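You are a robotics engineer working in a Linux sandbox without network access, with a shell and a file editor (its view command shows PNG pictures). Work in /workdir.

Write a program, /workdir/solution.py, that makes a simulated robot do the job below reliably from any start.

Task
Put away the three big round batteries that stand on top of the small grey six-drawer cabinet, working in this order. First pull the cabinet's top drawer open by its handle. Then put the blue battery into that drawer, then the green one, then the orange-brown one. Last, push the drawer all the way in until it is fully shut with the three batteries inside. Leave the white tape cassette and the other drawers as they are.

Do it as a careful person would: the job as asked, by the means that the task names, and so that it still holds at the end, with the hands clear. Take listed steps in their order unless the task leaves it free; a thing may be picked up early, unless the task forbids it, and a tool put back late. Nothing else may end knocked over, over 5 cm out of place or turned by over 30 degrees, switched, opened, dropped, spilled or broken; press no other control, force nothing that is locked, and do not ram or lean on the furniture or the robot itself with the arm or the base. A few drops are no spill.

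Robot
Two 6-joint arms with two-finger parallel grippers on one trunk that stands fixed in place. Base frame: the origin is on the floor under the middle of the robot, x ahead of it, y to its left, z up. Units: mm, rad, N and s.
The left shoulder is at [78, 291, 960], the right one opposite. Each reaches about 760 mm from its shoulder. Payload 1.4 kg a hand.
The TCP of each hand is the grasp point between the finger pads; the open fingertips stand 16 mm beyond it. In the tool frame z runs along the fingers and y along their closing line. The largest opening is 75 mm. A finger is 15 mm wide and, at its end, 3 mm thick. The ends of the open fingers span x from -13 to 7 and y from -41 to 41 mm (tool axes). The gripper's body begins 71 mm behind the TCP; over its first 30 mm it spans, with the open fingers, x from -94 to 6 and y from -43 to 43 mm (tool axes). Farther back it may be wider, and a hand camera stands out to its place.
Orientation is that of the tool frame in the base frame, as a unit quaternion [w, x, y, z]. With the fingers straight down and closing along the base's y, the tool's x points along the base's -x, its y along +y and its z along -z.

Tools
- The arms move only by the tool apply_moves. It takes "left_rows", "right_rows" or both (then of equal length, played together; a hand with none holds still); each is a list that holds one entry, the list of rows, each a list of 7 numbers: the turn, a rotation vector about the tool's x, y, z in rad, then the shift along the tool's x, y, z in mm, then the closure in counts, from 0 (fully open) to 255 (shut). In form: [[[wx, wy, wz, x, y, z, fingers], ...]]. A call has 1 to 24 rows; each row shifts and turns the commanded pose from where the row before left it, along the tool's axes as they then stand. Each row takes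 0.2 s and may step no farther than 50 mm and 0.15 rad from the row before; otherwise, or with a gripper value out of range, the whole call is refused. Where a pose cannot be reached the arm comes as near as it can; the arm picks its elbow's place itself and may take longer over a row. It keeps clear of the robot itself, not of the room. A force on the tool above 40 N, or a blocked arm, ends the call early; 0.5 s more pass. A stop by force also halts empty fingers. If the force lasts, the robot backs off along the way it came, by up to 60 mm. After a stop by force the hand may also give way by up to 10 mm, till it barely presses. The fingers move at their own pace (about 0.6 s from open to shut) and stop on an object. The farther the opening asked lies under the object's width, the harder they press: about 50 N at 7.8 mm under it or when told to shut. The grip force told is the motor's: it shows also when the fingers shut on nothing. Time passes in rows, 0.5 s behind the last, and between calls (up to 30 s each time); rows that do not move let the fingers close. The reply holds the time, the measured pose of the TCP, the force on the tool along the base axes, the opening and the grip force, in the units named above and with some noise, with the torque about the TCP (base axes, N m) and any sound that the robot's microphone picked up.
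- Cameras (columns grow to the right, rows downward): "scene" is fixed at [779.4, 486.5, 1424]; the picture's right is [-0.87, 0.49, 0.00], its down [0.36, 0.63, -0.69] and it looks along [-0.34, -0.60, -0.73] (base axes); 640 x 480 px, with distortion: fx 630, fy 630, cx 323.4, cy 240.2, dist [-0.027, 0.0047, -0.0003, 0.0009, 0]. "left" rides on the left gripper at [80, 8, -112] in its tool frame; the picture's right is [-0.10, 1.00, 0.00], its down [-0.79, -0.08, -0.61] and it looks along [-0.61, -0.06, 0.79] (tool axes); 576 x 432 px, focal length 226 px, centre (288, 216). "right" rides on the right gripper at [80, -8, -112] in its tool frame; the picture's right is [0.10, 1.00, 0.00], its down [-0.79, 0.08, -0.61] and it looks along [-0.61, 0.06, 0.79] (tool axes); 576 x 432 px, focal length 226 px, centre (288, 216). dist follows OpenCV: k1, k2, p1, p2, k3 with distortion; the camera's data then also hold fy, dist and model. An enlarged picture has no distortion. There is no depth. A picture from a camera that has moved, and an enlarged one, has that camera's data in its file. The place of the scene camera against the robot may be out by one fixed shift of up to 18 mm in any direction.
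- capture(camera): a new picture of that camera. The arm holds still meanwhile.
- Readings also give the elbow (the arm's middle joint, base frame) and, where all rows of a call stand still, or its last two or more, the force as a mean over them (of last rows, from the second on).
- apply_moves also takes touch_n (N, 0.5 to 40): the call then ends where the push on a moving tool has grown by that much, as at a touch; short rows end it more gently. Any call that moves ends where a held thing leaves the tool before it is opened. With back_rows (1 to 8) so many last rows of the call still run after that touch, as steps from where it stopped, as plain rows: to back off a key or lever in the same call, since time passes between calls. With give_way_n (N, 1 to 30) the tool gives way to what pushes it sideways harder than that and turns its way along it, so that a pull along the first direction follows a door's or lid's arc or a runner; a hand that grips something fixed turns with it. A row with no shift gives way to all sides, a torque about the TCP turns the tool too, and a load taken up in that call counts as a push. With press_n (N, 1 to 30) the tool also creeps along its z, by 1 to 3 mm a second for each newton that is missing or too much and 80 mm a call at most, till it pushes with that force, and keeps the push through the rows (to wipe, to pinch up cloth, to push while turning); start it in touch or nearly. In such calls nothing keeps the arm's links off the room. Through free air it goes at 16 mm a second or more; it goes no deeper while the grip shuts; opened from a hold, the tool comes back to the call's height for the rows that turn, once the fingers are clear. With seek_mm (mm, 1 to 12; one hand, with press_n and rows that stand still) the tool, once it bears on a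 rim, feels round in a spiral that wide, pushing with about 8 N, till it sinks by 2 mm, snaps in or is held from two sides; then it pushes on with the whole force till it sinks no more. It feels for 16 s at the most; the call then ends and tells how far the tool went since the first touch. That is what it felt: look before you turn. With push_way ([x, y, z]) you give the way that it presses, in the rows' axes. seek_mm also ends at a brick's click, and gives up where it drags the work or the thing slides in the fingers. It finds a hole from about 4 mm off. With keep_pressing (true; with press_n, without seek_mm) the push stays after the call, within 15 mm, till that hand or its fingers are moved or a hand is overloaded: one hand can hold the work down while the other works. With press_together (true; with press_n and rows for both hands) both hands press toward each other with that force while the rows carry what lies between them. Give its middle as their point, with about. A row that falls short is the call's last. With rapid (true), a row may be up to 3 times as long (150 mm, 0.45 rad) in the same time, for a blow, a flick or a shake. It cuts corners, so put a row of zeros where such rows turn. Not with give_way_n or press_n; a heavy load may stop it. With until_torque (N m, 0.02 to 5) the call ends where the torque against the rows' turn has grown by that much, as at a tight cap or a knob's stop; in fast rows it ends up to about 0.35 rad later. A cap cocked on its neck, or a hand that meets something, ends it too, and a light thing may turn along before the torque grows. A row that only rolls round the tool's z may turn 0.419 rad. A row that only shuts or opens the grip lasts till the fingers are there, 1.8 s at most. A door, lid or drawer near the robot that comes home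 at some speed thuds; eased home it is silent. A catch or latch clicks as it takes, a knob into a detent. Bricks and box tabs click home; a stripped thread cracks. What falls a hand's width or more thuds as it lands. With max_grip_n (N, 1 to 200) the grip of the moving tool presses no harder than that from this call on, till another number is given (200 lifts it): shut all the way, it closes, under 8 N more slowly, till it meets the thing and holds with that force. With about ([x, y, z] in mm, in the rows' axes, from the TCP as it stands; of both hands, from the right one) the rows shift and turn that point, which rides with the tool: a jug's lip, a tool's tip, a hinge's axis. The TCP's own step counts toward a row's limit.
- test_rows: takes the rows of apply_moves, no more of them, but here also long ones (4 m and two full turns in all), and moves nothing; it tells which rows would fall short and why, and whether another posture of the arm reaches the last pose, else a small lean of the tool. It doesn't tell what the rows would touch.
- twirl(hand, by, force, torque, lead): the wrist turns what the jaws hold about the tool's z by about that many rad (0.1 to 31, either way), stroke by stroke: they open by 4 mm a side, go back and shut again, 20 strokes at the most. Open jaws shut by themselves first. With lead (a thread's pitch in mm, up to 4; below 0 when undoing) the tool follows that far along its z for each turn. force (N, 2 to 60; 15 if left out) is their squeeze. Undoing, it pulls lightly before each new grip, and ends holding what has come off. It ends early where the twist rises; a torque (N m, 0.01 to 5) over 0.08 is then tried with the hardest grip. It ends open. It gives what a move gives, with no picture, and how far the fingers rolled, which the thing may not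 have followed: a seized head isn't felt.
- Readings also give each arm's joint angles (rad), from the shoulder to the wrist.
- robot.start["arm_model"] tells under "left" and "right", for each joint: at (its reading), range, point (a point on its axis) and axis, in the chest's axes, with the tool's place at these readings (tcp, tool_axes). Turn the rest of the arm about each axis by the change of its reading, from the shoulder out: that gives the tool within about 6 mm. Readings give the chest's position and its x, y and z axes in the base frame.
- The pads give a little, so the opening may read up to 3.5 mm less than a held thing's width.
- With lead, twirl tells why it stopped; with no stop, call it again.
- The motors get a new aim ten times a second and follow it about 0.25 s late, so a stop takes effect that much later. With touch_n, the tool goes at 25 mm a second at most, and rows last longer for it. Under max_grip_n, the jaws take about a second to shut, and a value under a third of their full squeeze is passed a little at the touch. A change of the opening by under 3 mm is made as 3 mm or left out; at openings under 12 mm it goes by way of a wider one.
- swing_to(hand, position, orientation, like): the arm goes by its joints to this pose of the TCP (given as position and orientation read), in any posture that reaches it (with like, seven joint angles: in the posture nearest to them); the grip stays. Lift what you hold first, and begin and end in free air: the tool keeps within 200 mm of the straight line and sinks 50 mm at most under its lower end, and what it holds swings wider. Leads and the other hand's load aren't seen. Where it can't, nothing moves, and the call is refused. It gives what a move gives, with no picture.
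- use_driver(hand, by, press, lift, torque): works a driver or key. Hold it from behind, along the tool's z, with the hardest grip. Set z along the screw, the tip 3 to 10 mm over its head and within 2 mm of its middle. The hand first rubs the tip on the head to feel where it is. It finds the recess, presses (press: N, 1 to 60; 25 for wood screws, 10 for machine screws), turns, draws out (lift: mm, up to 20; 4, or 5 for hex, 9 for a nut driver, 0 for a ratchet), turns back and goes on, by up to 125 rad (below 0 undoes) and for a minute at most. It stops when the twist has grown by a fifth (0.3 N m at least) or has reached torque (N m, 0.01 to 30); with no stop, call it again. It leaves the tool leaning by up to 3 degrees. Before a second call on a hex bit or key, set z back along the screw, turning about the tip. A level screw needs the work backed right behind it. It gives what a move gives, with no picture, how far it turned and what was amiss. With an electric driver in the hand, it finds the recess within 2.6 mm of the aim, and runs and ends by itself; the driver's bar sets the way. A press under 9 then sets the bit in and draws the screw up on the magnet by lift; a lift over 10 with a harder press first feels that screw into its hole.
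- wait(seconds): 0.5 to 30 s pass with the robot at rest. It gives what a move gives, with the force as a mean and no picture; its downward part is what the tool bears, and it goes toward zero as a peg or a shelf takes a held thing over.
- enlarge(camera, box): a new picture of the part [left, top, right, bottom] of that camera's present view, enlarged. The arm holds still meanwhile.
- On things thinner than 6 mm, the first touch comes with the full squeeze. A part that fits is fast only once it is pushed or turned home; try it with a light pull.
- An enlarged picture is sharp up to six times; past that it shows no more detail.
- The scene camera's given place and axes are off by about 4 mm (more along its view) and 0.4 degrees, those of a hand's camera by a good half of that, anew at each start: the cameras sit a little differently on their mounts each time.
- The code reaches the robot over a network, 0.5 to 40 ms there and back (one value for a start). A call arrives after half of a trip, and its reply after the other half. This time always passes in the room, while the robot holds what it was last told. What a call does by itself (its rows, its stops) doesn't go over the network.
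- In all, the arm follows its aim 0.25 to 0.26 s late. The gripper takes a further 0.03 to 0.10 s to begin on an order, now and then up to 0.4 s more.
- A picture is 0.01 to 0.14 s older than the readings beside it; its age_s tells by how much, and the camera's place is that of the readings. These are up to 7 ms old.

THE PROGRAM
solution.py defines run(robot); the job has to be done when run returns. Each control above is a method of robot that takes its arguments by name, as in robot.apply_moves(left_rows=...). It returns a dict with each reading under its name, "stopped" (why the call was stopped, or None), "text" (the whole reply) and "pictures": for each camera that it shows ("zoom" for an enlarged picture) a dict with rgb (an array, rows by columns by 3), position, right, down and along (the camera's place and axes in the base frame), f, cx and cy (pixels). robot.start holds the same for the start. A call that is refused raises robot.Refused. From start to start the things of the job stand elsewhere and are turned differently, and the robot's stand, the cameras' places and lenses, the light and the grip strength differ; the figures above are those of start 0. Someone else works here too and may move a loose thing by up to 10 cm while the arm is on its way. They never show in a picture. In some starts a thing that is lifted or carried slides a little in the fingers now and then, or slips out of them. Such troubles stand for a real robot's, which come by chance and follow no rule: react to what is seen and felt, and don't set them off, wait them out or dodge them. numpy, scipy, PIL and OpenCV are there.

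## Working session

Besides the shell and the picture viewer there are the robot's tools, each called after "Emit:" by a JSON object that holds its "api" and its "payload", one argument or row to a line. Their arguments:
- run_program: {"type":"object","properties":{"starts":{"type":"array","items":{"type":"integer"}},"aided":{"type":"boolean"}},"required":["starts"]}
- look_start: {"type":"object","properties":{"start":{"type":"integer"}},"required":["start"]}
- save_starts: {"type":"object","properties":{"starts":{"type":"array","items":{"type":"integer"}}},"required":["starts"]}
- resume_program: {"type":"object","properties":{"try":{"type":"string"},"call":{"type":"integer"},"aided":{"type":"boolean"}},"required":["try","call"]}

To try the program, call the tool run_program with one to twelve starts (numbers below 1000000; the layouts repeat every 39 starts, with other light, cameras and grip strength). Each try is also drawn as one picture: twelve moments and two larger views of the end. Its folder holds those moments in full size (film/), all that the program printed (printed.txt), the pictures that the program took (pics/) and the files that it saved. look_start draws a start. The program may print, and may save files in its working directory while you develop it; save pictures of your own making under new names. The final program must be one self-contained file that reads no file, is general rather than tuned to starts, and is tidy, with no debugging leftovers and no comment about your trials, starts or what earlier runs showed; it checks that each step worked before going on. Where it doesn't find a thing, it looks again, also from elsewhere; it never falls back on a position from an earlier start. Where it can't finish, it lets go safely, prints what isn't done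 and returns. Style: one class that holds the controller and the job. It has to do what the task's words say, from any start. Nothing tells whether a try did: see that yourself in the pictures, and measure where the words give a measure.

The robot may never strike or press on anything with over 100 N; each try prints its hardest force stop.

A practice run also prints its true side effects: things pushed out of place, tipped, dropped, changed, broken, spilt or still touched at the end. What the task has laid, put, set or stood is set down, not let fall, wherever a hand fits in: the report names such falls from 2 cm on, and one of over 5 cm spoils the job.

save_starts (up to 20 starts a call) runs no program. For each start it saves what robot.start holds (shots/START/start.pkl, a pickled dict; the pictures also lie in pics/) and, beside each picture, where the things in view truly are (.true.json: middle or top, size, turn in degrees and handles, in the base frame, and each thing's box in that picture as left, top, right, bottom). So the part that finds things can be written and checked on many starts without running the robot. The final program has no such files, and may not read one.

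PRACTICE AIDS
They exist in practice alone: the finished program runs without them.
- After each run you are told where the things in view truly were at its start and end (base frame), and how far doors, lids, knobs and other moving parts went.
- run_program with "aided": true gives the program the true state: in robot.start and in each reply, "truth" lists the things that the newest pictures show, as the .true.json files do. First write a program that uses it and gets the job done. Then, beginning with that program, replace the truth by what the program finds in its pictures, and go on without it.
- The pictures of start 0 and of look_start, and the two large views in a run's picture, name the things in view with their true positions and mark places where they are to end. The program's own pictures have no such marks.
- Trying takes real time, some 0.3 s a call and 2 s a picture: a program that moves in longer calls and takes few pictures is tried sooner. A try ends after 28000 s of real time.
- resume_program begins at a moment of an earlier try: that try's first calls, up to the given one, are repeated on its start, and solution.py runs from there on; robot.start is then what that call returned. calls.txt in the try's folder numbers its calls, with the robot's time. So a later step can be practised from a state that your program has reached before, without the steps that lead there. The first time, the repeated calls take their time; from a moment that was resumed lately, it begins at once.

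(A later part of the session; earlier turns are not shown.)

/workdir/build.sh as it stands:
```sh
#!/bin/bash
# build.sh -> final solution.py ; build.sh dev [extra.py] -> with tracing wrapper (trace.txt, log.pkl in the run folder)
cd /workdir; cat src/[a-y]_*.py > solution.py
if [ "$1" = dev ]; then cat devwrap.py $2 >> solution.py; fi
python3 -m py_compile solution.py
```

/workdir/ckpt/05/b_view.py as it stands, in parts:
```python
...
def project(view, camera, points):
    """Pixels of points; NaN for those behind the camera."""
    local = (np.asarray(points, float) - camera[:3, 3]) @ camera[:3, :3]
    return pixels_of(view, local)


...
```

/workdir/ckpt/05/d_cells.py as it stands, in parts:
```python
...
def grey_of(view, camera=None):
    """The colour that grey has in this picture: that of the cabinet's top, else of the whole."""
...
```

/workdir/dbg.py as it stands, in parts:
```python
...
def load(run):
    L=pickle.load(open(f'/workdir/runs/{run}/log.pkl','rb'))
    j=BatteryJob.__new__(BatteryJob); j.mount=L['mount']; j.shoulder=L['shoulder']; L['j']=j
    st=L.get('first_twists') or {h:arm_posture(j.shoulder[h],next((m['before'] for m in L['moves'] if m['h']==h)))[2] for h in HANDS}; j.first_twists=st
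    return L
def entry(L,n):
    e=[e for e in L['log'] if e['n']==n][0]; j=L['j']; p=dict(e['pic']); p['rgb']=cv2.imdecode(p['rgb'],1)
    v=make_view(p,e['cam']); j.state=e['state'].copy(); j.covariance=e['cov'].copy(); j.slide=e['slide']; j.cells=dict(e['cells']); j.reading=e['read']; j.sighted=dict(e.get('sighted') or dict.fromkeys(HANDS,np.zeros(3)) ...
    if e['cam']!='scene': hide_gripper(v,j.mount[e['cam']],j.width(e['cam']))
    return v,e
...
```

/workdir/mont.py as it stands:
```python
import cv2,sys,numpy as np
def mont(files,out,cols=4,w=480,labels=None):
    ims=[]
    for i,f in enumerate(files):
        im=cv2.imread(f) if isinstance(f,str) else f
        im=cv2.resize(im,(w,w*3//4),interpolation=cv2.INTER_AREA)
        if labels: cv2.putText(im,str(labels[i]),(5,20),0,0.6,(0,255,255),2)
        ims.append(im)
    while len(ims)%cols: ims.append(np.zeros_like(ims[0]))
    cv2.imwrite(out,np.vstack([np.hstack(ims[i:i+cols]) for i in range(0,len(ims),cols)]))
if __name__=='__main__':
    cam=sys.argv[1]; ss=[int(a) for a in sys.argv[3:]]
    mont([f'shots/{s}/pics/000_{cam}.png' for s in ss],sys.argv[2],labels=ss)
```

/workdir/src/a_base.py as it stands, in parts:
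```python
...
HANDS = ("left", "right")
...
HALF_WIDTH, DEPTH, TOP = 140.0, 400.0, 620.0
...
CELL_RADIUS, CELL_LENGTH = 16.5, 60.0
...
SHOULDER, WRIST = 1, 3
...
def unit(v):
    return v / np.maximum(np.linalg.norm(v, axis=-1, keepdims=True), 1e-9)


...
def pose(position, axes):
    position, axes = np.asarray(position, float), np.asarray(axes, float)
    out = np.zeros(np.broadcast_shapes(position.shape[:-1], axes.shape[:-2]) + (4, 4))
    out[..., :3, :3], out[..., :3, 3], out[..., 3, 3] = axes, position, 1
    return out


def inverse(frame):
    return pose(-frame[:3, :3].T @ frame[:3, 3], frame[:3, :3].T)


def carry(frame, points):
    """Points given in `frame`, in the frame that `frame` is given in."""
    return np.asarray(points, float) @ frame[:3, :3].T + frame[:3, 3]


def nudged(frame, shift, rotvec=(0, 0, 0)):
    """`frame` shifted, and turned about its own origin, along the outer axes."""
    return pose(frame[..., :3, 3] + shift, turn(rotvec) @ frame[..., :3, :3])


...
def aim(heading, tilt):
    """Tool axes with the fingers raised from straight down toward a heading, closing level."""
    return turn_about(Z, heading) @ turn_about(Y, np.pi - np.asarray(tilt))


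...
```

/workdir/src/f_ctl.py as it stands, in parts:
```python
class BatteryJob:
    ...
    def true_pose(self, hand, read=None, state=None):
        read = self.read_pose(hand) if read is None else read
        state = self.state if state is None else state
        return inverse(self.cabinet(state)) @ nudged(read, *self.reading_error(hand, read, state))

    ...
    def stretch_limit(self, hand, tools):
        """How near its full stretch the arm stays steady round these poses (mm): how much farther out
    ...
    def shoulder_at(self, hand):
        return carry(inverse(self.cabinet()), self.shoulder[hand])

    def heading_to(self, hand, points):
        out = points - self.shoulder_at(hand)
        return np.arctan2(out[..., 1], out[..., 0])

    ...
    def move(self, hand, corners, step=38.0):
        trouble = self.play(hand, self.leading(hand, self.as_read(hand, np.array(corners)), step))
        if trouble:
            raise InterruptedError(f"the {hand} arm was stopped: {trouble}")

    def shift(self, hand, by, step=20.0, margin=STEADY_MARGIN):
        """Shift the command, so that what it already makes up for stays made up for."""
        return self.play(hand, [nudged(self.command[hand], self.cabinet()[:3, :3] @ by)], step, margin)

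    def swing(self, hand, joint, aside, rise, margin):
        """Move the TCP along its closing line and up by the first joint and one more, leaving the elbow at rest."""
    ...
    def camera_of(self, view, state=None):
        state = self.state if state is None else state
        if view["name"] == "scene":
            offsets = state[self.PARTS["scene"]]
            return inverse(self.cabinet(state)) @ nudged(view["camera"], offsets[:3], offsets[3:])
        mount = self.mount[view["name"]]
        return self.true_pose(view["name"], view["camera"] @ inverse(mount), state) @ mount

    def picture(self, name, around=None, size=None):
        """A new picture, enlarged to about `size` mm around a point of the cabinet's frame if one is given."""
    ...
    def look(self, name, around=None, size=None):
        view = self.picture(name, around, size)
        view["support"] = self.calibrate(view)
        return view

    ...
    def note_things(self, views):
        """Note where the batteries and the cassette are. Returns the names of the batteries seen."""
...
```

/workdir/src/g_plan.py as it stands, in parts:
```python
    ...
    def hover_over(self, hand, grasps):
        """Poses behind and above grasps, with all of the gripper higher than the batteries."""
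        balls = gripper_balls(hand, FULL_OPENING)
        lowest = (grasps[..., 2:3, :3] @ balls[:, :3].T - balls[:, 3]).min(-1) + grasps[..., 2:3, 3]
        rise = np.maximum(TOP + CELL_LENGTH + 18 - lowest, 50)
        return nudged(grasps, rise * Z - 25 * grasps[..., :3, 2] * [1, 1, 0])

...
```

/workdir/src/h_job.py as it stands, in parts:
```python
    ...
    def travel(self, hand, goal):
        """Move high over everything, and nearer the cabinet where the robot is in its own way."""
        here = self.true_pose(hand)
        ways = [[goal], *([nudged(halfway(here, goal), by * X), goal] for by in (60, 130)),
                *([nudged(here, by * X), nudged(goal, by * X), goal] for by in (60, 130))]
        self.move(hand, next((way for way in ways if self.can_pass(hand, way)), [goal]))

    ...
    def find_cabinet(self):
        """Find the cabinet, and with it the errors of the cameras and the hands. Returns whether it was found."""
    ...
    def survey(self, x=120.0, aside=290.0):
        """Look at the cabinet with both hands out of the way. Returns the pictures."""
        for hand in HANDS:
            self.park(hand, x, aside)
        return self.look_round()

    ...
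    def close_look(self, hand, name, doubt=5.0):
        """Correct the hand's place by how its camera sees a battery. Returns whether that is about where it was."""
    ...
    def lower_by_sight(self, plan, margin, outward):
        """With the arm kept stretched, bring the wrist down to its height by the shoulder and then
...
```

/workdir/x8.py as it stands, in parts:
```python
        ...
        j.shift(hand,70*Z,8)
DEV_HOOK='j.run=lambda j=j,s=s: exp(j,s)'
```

```bash
cd /workdir && cat > t11.py <<'EOF'
from dbg import *
ims=[]
for run,name,ns in [('049_start46','blue',(77,78,79,63)),('046_start40','blue',(103,104,105,108))]:
    L=load(run); have=[e['n'] for e in L['log']]; j=L['j']
    for n in ns:
        n=min(have,key=lambda h:abs(h-n)); v,e=entry(L,n); cam=j.camera_of(v)
        c=[x for x in L['log'] if x['n']>ns[2]][0]['cells'][name] if n!=63 else e['cells'][name]
        u=project(v,cam,c[:3,3]); r=int(60*v['f']/np.linalg.norm((c-cam)[:3,3]))
        im=cv2.getRectSubPix(v['rgb'][...,::-1].copy(),(2*r,2*r),tuple(map(float,u)))
        ims.append(cv2.resize(im,(300,300),interpolation=cv2.INTER_CUBIC))
cv2.imwrite('v/a.png',np.vstack([np.hstack(ims[:4]),np.hstack(ims[4:])]))
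EOF
python3 t11.py
```

```text
(no output)
```

View /workdir/v/a.png

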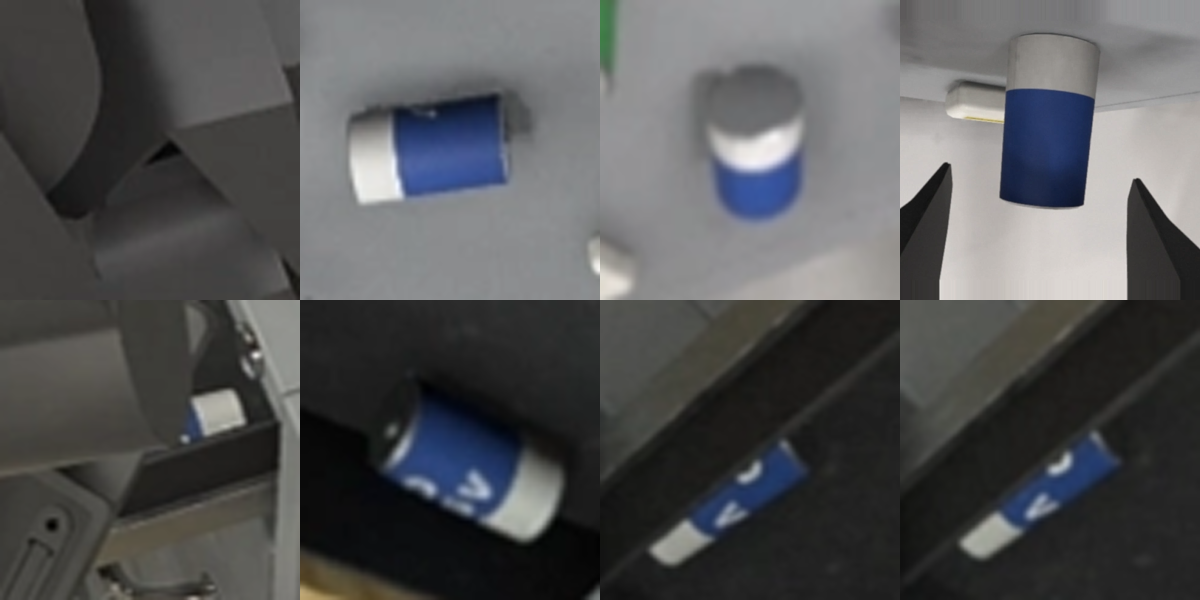

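```bash
cd /workdir && cat > x9.py <<'EOF'
def exact(s,j,p):
    t=[x for x in j.reading['truth'] if x['name']=='d cell']
    ps=[carry(inverse(s.C),x['centre']) for x in t]; i=np.argmin([np.linalg.norm(q-p) for q in ps])
    return ps[i],t[i]['tilt']
def exp(j,s):
    j.find_cabinet(); j.note_things(j.survey())
    name,hand=max(((n,min(HANDS,key=lambda h:np.linalg.norm((c[:3,3]-j.shoulder_at(h))[:2]))) for n,c in j.cells.items()),key=lambda a:np.linalg.norm((j.cells[a[0]][:3,3]-j.shoulder_at(a[1]))[:2]))
    v=j.look(hand); j.grey[hand]=grey_of(v,j.camera_of(v))
    def goal():
        c=j.cells[name]; ax=aim(j.heading_to(hand,c[:3,3]),np.radians(73)); out=unit(ax[:,2]*[1,1,0])
        g=pose(np.r_[c[:2,3],TOP+CELL_LENGTH+6.7+3]-16*ax[:,2],ax); b=0
        for _ in range(3):
            sp=j.stretch_limit(hand,g)[0]; g=nudged(g,sp*out); b+=sp
        return g,out,b
    g,out,b=goal(); j.opening[hand]=OPEN
    j.travel(hand,nudged(g,100*Z-30*out)); j.move(hand,[j.hover_over(hand,g)]); j.note_things([j.look(hand),j.look('scene',np.array([200,0,TOP]),600)]); j.close_look(hand,name)
    g,out,b=goal(); margin=j.stretch_limit(hand,g)[1]
    j.move(hand,[nudged(g,32*Z-10*out,-0.04*g[:3,1])],15); j.shift(hand,60*out,margin=margin)
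    ok=j.lower_by_sight(SimpleNamespace(hand=hand,name=name,tool=g),margin,out)
    j.picture('scene',j.cells[name][:3,3],300); j.reading=s.wait(seconds=0.5)
    p0,_=exact(s,j,j.cells[name][:3,3]); side=np.cross(Z,out)
    def rep(t):
        p,tl=exact(s,j,p0); k=carry(j.true_pose(hand),[7,0,16])-j.cells[name][:3,3]
        print(f"{t} corner {k@out:.1f},{k@side:.1f},{k[2]-23.3:.1f} cell {(p-p0)@out:.0f},{(p-p0)@side:.0f},{p[2]-650:.0f} t{tl} Fz{j.reading[hand+'_ft_force'][2]}",end=' | ')
    print(name,ok,f'bite {b:.1f} margin {margin:.1f}'); rep('at')
    for _ in range(3): j.swing(hand,WRIST,0,-PRESS/3,margin); rep('press')
    for _ in range(6): j.shift(hand,-7*out-DOWN*Z,2); rep('pull')
    j.shift(hand,40*Z,5); j.reading=s.wait(seconds=3); rep('end')
OPEN,PRESS,DOWN=8.0,12.0,1.5
DEV_HOOK='j.run=lambda j=j,s=s: exp(j,s)'
EOF
./build.sh dev x9.py
```

```text
(no output)
```

Emit:
{"api": "run_program", "payload": {
  "starts": [50,55],
  "aided": true
}}

```text
start 50: the program ran to its end; ended at 66 s after 54 calls; force stops 0; side effects: none; picture: runs/050_start50/film.png
truly, at the start (base frame, mm): top manuals cabinet drawer middle [648.0, -70.0, 537.0], slid to 0.0 (shut 0.0, open 315.0); d cell middle [666.0, -43.0, 650.0], turned -78.0 degrees; d cell middle [637.0, 41.0, 650.0], turned -146.0 degrees; d cell middle [751.0, -75.0, 650.0], turned -161.0 degrees; dehumidifier power button middle [562.0, -515.0, 920.0], slid to -0.0 (shut 0.0, open 4.0)
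truly, at the end (base frame, mm): top manuals cabinet drawer middle [648.0, -70.0, 537.0], slid to 0.0 (shut 0.0, open 315.0); d cell middle [666.0, -43.0, 650.0], turned -78.0 degrees; d cell middle [637.0, 41.0, 650.0], turned -146.0 degrees; d cell middle [751.0, -75.0, 650.0], turned -161.0 degrees; new label tape cassette middle [876.0, -70.0, 630.0], turned 90.0 degrees; second manuals cabinet drawer middle [648.0, -70.0, 441.0], slid to 0.0 (shut 0.0, open 315.0); dehumidifier cord middle [831.0, -350.0, 684.0]; dehumidifier plug middle [906.0, -280.0, 800.0], turned -90.0 degrees; third manuals cabinet drawer middle [648.0, -70.0, 345.0], slid to 0.0 (shut 0.0, open 315.0); furnace burner door middle [248.0, 543.0, 1160.0], turned to 0.0 degrees (shut 0.0, open 100.0); fourth manuals cabinet drawer middle [648.0, -70.0, 249.0], slid to 0.0 (shut 0.0, open 315.0)
truly, parts that move: top manuals cabinet drawer slides from 0 (shut) to 315 (open) mm: 0 at the start, 0 to 0 on the way, 0 at the end; dehumidifier power button slides from 0 (shut) to 4 (open) mm: -0 at the start, -0 to -0 on the way, -0 at the end; furnace burner door turns from 0 (shut) to 100 (open) degrees: 0 at the start, 0 to 0 on the way, 0 at the end; second manuals cabinet drawer slides from 0 (shut) to 315 (open) mm: 0 at the start, 0 to 0 on the way, 0 at the end; third manuals cabinet drawer slides from 0 (shut) to 315 (open) mm: 0 at the start, 0 to 0 on the way, 0 at the end; fourth manuals cabinet drawer slides from 0 (shut) to 315 (open) mm: 0 at the start, 0 to 0 on the way, 0 at the end
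orange-brown True bite -3.4 margin 5.8
at corner -5.7,0.9,-0.4 cell 0,0,0 t0 Fz0.7 | press corner -5.8,1.2,-0.7 cell 0,0,0 t0 Fz0.5 | press corner -5.4,1.0,-1.1 cell 0,0,0 t0 Fz0.0 | press corner -5.8,0.8,-1.0 cell 0,0,0 t0 Fz1.2 | pull corner -11.2,1.4,-0.4 cell 0,0,0 t0 Fz-0.8 | pull corner -26.2,1.3,-18.2 cell 0,0,0 t0 Fz-0.5 | pull corner -30.5,1.2,-16.9 cell 0,0,0 t0 Fz-3.2 | pull corner -36.5,1.8,-16.2 cell 0,0,0 t0 Fz-1.1 | pull corner -40.8,1.6,-14.3 cell 0,0,0 t0 Fz-3.1 | pull corner -47.1,1.4,-13.4 cell 0,0,0 t0 Fz-2.5 | end corner -59.6,1.5,2.3 cell 0,0,0 t0 Fz-4.3 |

start 55: the program ran to its end; ended at 67 s after 55 calls; force stops 0; side effects: none; picture: runs/050_start55/film.png
truly, at the start (base frame, mm): top manuals cabinet drawer middle [648.0, -170.0, 537.0], slid to 0.0 (shut 0.0, open 315.0); d cell middle [716.0, -147.0, 650.0], turned 177.0 degrees; d cell middle [783.0, -166.0, 650.0], turned 167.0 degrees; d cell middle [770.0, -97.0, 650.0], turned 155.0 degrees; dehumidifier power button middle [562.0, -615.0, 920.0], slid to -0.0 (shut 0.0, open 4.0)
truly, at the end (base frame, mm): top manuals cabinet drawer middle [648.0, -170.0, 537.0], slid to 0.0 (shut 0.0, open 315.0); d cell middle [713.0, -147.0, 650.0], turned 174.0 degrees; d cell middle [796.0, -231.0, 650.0], turned 166.0 degrees; d cell middle [770.0, -97.0, 650.0], turned 155.0 degrees; new label tape cassette middle [862.0, -170.0, 630.0], turned 90.0 degrees; second manuals cabinet drawer middle [648.0, -170.0, 441.0], slid to 0.0 (shut 0.0, open 315.0); dehumidifier plug middle [906.0, -380.0, 800.0], turned -90.0 degrees; dehumidifier cord middle [831.0, -450.0, 684.0]; furnace service switch middle [425.0, 398.0, 780.0], turned to 50.0 degrees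 (shut 0.0, open 50.0); third manuals cabinet drawer middle [648.0, -170.0, 345.0], slid to 0.0 (shut 0.0, open 315.0); furnace burner door middle [248.0, 443.0, 1160.0], turned to 0.0 degrees (shut 0.0, open 100.0)
truly, parts that move: top manuals cabinet drawer slides from 0 (shut) to 315 (open) mm: 0 at the start, 0 to 0 on the way, 0 at the end; dehumidifier power button slides from 0 (shut) to 4 (open) mm: -0 at the start, -0 to -0 on the way, -0 at the end; furnace burner door turns from 0 (shut) to 100 (open) degrees: 0 at the start, 0 to 0 on the way, 0 at the end; furnace service switch turns from 0 (shut) to 50 (open) degrees: 50 at the start, 50 to 50 on the way, 50 at the end; second manuals cabinet drawer slides from 0 (shut) to 315 (open) mm: 0 at the start, 0 to 0 on the way, 0 at the end; third manuals cabinet drawer slides from 0 (shut) to 315 (open) mm: 0 at the start, 0 to 0 on the way, 0 at the end; fourth manuals cabinet drawer slides from 0 (shut) to 315 (open) mm: 0 at the start, 0 to 0 on the way, 0 at the end
green True bite 13.8 margin 3.7
at corner 13.4,0.6,0.7 cell 0,0,0 t0 Fz-0.3 | press corner 13.1,1.1,0.5 cell 0,0,0 t0 Fz-2.1 | press corner 12.8,1.1,0.2 cell 0,0,0 t0 Fz0.3 | press corner 11.9,1.1,0.5 cell 0,0,0 t0 Fz-1.7 | pull corner 7.2,1.9,0.4 cell 0,0,0 t0 Fz-2.7 | pull corner 0.6,2.0,0.4 cell 0,0,0 t0 Fz-2.8 | pull corner -4.7,2.3,0.3 cell 0,0,0 t0 Fz-2.4 | pull corner -10.3,2.6,-0.2 cell 0,0,0 t0 Fz-2.4 | pull corner -22.7,2.0,-11.9 cell 0,0,0 t0 Fz-3.4 | pull corner -27.3,1.9,-11.6 cell 0,0,0 t0 Fz-3.2 | end corner -39.0,2.6,9.2 cell 1,-66,0 t0 Fz-3.9 |
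```

```bash
cd /workdir; ls; mkdir -p ckpt/06; cp src/* ckpt/06/; wc -l src/*; cat build.sh; cat ed.py
```

```text
__pycache__
build.sh
chk.py
ckpt
dbg.py
devwrap.py
e1.py
e2.py
ed.py
g1.py
g2.py
kin.py
lib0.py
lib1.py
m1.py
m10.py
m2.py
m3.py
m4.py
m5.py
m6.py
m7.py
m8.py
m9.py
mont.py
pics
runs
shots
solution.py
src
start0
summ.py
t1.py
t10.py
t11.py
t2.py
t3.py
t4.py
t5.py
t6.py
t7.py
t8.py
t9.py
tr.sh
v
x1.py
x2.py
x3.py
x4.py
x5.py
x6.py
x7.py
x8.py
x9.py
xlib.py
  115 src/a_base.py
   50 src/b_view.py
  198 src/c_cab.py
  152 src/d_cells.py
   91 src/e_arm.py
  327 src/f_ctl.py
  227 src/g_plan.py
  407 src/h_job.py
 1567 total
#!/bin/bash
# build.sh -> final solution.py ; build.sh dev [extra.py] -> with tracing wrapper (trace.txt, log.pkl in the run folder)
cd /workdir; cat src/[a-y]_*.py > solution.py
if [ "$1" = dev ]; then cat devwrap.py $2 >> solution.py; fi
python3 -m py_compile solution.py
def sub(f,a,b):
    f='src/'+f if not f.startswith(('src','dev','/')) else f
    s=open(f).read(); assert s.count(a)==1,(f,s.count(a),a); open(f,'w').write(s.replace(a,b))
def block(f,start,end,new):
    f='src/'+f; s=open(f).read(); a=s.index(start); b=s.index(end,a+1) if end else len(s); open(f,'w').write(s[:a]+new+s[b:])
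```

```bash
cd /workdir; cat src/a_base.py src/b_view.py src/d_cells.py
```

```text
"""Put three batteries away in the top drawer of the small grey cabinet."""
import contextlib
import functools
import itertools
import re
from types import SimpleNamespace

import cv2
import numpy as np
from scipy.ndimage import gaussian_filter1d
from scipy.optimize import least_squares
from scipy.spatial.transform import Rotation

X, Y, Z = np.eye(3)
HANDS = ("left", "right")

# The cabinet's frame (mm): origin on the floor under the middle of its front, x into it, z up.
HALF_WIDTH, DEPTH, TOP = 140.0, 400.0, 620.0
SEAM_Y = 118.0
DRAWER_TOP, DRAWER_PITCH = 600.0, 96.0
PANEL = 15.0
INNER_Y, WALL_TOP, FLOOR = 100.0, 574.0, 516.0
HANDLE_OUT, HANDLE_Z, BAR = 40.0, 552.0, 13.0

# The batteries, in the order of the task, with the shares of red, green and blue in their bands.
COLOURS = {"blue": (0.19, 0.29, 0.52), "green": (0.25, 0.48, 0.27), "orange-brown": (0.55, 0.28, 0.17)}
CELL_RADIUS, CELL_LENGTH = 16.5, 60.0
BAND_RADIUS, BAND_HALF, BAND_MIDDLE = 16.8, 19.3, 36.7
CASSETTE_LABEL, CASSETTE_RADIUS, CASSETTE_HEIGHT = (0.46, 0.43, 0.11), 52.0, 20.0

# The arms (mm): links, the TCP from the wrist's centre, the hand camera's housing.
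SHOULDER_OUT, UPPER_ARM, FOREARM, WRIST_LINK, FOREARM_BEND = 20.0, 264.0, 252.24, 74.0, 0.2402
FULL_STRETCH = UPPER_ARM + FOREARM
TCP_FROM_WRIST = np.array([44.0, 0.0, 166.4])
CAMERA_HOUSING = np.array([87.0, 0.0, -121.0])
FULL_OPENING, FINGER_END = 75.0, 16.0
SHOULDER, WRIST = 1, 3
FRICTION_LAG = np.array([0.003, 0.011, 0.006, 0.006, 0.007, 0.006])


# ------------------------------------------------------------------ poses

def turn(rotvec):
    rotvec = np.asarray(rotvec, float)
    return Rotation.from_rotvec(rotvec.reshape(-1, 3)).as_matrix().reshape(rotvec.shape + (3,))


def turn_about(axis, angle):
    return turn(np.asarray(angle, float)[..., None] * axis)


def rotvec_of(matrix):
    return Rotation.from_matrix(matrix).as_rotvec()


def unit(v):
    return v / np.maximum(np.linalg.norm(v, axis=-1, keepdims=True), 1e-9)


def grid(*values):
    """All combinations of the values, one to a row."""
    return np.array(list(itertools.product(*values)), float)


def pose(position, axes):
    position, axes = np.asarray(position, float), np.asarray(axes, float)
    out = np.zeros(np.broadcast_shapes(position.shape[:-1], axes.shape[:-2]) + (4, 4))
    out[..., :3, :3], out[..., :3, 3], out[..., 3, 3] = axes, position, 1
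    return out


def inverse(frame):
    return pose(-frame[:3, :3].T @ frame[:3, 3], frame[:3, :3].T)


def carry(frame, points):
    """Points given in `frame`, in the frame that `frame` is given in."""
    return np.asarray(points, float) @ frame[:3, :3].T + frame[:3, 3]


def nudged(frame, shift, rotvec=(0, 0, 0)):
    """`frame` shifted, and turned about its own origin, along the outer axes."""
    return pose(frame[..., :3, 3] + shift, turn(rotvec) @ frame[..., :3, :3])


def difference(frame, other):
    """The shift and the turn that take `other` to `frame`."""
    return np.r_[frame[:3, 3] - other[:3, 3], rotvec_of(frame[:3, :3] @ other[:3, :3].T)]


def is_near(frame, other, distance, angle=np.inf):
    change = difference(frame, other)
    return np.linalg.norm(change[:3]) < distance and np.linalg.norm(change[3:]) < angle


def halfway(frame, other):
    return nudged(frame, *np.split(difference(other, frame) / 2, 2))


def aim(heading, tilt):
    """Tool axes with the fingers raised from straight down toward a heading, closing level."""
    return turn_about(Z, heading) @ turn_about(Y, np.pi - np.asarray(tilt))


def along_path(corners, step, angle=0.12):
    """Poses at even steps along straight legs, without the first corner."""
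    poses = []
    for a, b in zip(corners, corners[1:]):
        change = difference(b, a)
        count = int(np.ceil(max(np.linalg.norm(change[:3]) / step, np.linalg.norm(change[3:]) / angle, 1)))
        part = np.arange(1, count + 1)[:, None] / count
        poses.append(nudged(a, part * change[:3], part * change[3:]))
    return np.concatenate(poses)


# ------------------------------------------------------------------ pictures

def make_view(picture, name="scene"):
    """A picture freed of distortion, with its pinhole camera."""
    rgb, f = np.asarray(picture["rgb"], np.uint8), float(picture["f"])
    centre = np.array([picture["cx"], picture["cy"]]) - 0.5
    if picture.get("dist") is not None and np.any(picture["dist"]):
        ideal = np.array([[f, 0, centre[0]], [0, f, centre[1]], [0, 0, 1]])
        real = ideal.copy()
        real[1, 1] = picture.get("fy", f)
        rgb = cv2.undistort(rgb, real, np.asarray(picture["dist"], float), None, ideal)
    axes = np.array([picture["right"], picture["down"], picture["along"]], float).T
    log = np.log(rgb.astype(np.float32) + 12)
    return {"name": name, "rgb": rgb, "f": f, "centre": centre,
            "camera": pose(picture["position"], Rotation.from_matrix(axes).as_matrix()),
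            "tone": np.dstack([log.mean(axis=2), log[..., 0] - log[..., 2]]),
            "free": np.ones(rgb.shape[:2], bool)}


def project(view, camera, points):
    """Pixels of points; NaN for those behind the camera."""
    local = (np.asarray(points, float) - camera[:3, 3]) @ camera[:3, :3]
    return pixels_of(view, local)


def pixels_of(view, local):
    depth = np.where(local[..., 2:] > 15, local[..., 2:], np.nan)
    return view["centre"] + view["f"] * local[..., :2] / depth


def ray(view, camera, pixel):
    flat = (np.asarray(pixel, float) - view["centre"]) / view["f"]
    return unit(np.concatenate([flat, np.ones_like(flat[..., :1])], -1) @ camera[:3, :3].T)


def in_sight(view, pixels, margin=3):
    """Which pixels lie in the free part of the picture, and their rows and columns."""
    height, width = view["free"].shape
    col, row = np.moveaxis(np.nan_to_num(pixels, nan=-1e3), -1, 0)
    inside = (col > margin) & (col < width - 1 - margin) & (row > margin) & (row < height - 1 - margin)
    col, row = (np.where(inside, v + 0.5, 0).astype(int) for v in (col, row))
    return inside & view["free"][row, col], row, col


def sample(image, pixels):
    flat = np.nan_to_num(pixels).astype(np.float32).reshape(len(pixels), -1, 2)
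    values = cv2.remap(image, flat, None, cv2.INTER_LINEAR, borderMode=cv2.BORDER_REPLICATE)
    return values.reshape(pixels.shape[:-1] + image.shape[2:])


# ------------------------------------------------------------------ seeing the batteries
# A battery is a pose: the origin in the middle of its coloured band, z along its axis.

DIRECTIONS = np.array([[np.cos(a), np.sin(a)] for a in np.arange(32) * np.pi / 16])


def grey_of(view, camera=None):
    """The colour that grey has in this picture: that of the cabinet's top, else of the whole."""
    pixels = view["rgb"][view["free"]][::7]
    if camera is not None:
        spots = grid(np.arange(10, DEPTH, 12), np.arange(-130, 131, 12), [TOP])
        ok, row, col = in_sight(view, project(view, camera, spots))
        if ok.sum() > 150:
            pixels = view["rgb"][row[ok], col[ok]]
    shares = np.median(pixels / (pixels.sum(axis=1, keepdims=True) + 1.0), axis=0)
    return shares / shares.mean() * max(np.median(pixels), 60)


def colour_blobs(view, colour, grey):
    """The outlines of the patches of one colour, each as the corners of its convex hull."""
    light = cv2.GaussianBlur(view["rgb"].astype(np.float32), (0, 0), 0.7) / grey.astype(np.float32)
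    offset = (light - light.mean(axis=2, keepdims=True)) / (light.sum(axis=2, keepdims=True) + 0.1)
    wanted = np.array(colour) - 1 / 3
    amount = offset @ unit(wanted)
    mask = (amount > 0.42 * np.linalg.norm(wanted)) & (amount > 0.94 * np.linalg.norm(offset, axis=2))
    mask = cv2.medianBlur((mask & view["free"]).astype(np.uint8), 3)
    count, labels = cv2.connectedComponents(cv2.dilate(mask, np.ones((7, 7))))
    labels *= mask
    areas = np.bincount(labels.ravel(), minlength=count)
    largest = [k for k in 1 + np.argsort(-areas[1:])[:12] if areas[k] >= 20]
    return [cv2.convexHull(cv2.findNonZero((labels == k).astype(np.uint8)))[:, 0].astype(float) for k in largest]


def blob_spot(view, camera, blob, height):
    """Where the middle of a blob lies if it is at that height, and its area there in mm2."""
    way = ray(view, camera, (blob.min(0) + blob.max(0)) / 2)
    distance = (height - camera[2, 3]) / way[2] if abs(way[2]) > 0.02 else -1
    if distance < 30:
        return np.full(3, np.inf), 0.0
    slant = way @ camera[:3, 2]
    area = cv2.contourArea(blob.astype(np.float32)) * (distance / view["f"]) ** 2 * slant ** 3
    return camera[:3, 3] + distance * way, area


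def band_points(cell, eye, rings=2):
    """Points on the side of a battery's band that faces the eye."""
    local = (eye - cell[:3, 3]) @ cell[:3, :3]
    spread = np.arccos(min(BAND_RADIUS / max(np.hypot(*local[:2]), 1e-6), 0.999))
    angles = np.arctan2(local[1], local[0]) + np.linspace(-spread, spread, 21)
    ring = BAND_RADIUS * np.c_[np.cos(angles), np.sin(angles), 0 * angles]
    return carry(cell, np.concatenate([ring + z * Z for z in np.linspace(-BAND_HALF, BAND_HALF, rings)]))


def overlap(view, camera, blob, cell, slide):
    """How well a blob covers what can be seen of a battery's band, from 0 to 1."""
    points = band_points(cell, camera[:3, 3], rings=9)
    pixels = project(view, camera, points)
    seen = in_sight(view, pixels, 0)[0] & ~hidden(camera[:3, 3], points, slide)
    if seen.mean() < 0.15:
        return 0.0
    model, blob = cv2.convexHull(pixels[seen].astype(np.float32)), cv2.convexHull(blob.astype(np.float32))
    shared = cv2.intersectConvexConvex(model, blob)[0]
    return min(shared / (cv2.contourArea(model) + cv2.contourArea(blob) - shared + 1e-6), 1.0)


def fit_cell(view, camera, blob, cell, freedoms, slide):
    """Move a battery till its band's outline meets the blob's.

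    Each row of `freedoms` is a shift and a turn by which the battery may well be off."""
    eye = camera[:3, 3]
    outline = (blob @ DIRECTIONS.T).max(0) + 0.9
    clear = in_sight(view, blob[(blob @ DIRECTIONS.T).argmax(0)] + 3 * DIRECTIONS, 0)[0]

    def moved(amounts):
        change = amounts @ freedoms
        return nudged(cell, change[:3], change[3:])

    def extents(points):
        return np.nan_to_num(project(view, camera, points) @ DIRECTIONS.T, nan=-1e3)

    def misfit(amounts, weights):
        return np.r_[(extents(band_points(moved(amounts), eye)).max(0) - outline) * weights, amounts]

    amounts = np.zeros(len(freedoms))
    for scale in (50.0, 3.0, 1.5):
        points = band_points(moved(amounts), eye)
        reached = extents(points)
        extremes = points[reached.argmax(0)]
        use = clear & in_sight(view, project(view, camera, extremes), 0)[0] & ~hidden(eye, extremes, slide)
        weights = 0.35 * use / np.hypot(1, (reached.max(0) - outline) / scale)
        amounts = least_squares(misfit, amounts, args=(weights,), max_nfev=8).x
    return moved(amounts)


def is_standing(cell):
    return abs(cell[2, 2]) > 0.7


def width_across(tool, cell):
    """How wide a battery is between a tool's fingers."""
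    return CELL_LENGTH if abs(tool[:3, 1] @ cell[:3, 2]) > 0.7 else 2 * CELL_RADIUS


def in_drawer(cell):
    return cell[2, 3] < DRAWER_TOP


def rest_height(standing):
    """The height of the band's middle over what a battery rests on."""
    return BAND_MIDDLE if standing else CELL_RADIUS


def over(level, spot, slide, margin):
    """Whether a spot lies over the cabinet's top or over the open part of the drawer."""
    low, high, half = (0, DEPTH, HALF_WIDTH) if level == TOP else (PANEL - slide, 60, INNER_Y)
    return ((spot[..., 0] > low - margin) & (spot[..., 0] < high + margin)
            & (np.abs(spot[..., 1]) < half + margin))


def cell_guesses(view, camera, blobs, slide):
    """Batteries at rest that could explain the blobs."""
    guesses = []
    for blob, level in itertools.product(blobs, (TOP, FLOOR) if slide > 50 else (TOP,)):
        for standing in (True, False):
            spot, area = blob_spot(view, camera, blob, level + rest_height(standing))
            if not (150 < area < 3000 and over(level, spot, slide, 40)):
                continue
            freedoms = np.diag([30, 30, 1.5, 0, 0, 0.6])[[0, 1, 2] if standing else [0, 1, 2, 5]]
            fits = [fit_cell(view, camera, blob, pose(spot, axes), freedoms, slide)
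                    for axes in ([np.eye(3)] if standing else aim(np.radians([0, 45, 90, 135]), np.pi / 2))]
            match, cell = max(((overlap(view, camera, blob, c, slide), c) for c in fits), key=lambda m: m[0])
            if match > 0.55 and over(level, cell[:3, 3], slide, 3):
                guesses.append(cell)
                if match > 0.92:
                    break
    return guesses


def batteries_spot(views):
    """Roughly where the batteries stand in the base frame: the best group of patches of their colours and size."""
    found = []
    for view, (name, colour) in itertools.product(views, COLOURS.items()):
        for blob in colour_blobs(view, colour, grey_of(view)):
            spot, area = blob_spot(view, view["camera"], blob, TOP + BAND_MIDDLE)
            if 400 < area < 1800 and spot[0] > 200 and np.hypot(*spot[:2]) < 1100:
                found.append(((view["name"], name), spot))
    groups = [{key: other for key, other in sorted(found, key=lambda f: -np.linalg.norm(f[1] - spot))
               if np.linalg.norm(other - spot) < 260} for _, spot in found]
    group = max(groups, key=len, default={})
    return np.mean(list(group.values()), axis=0) if len(group) >= 2 else None
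```

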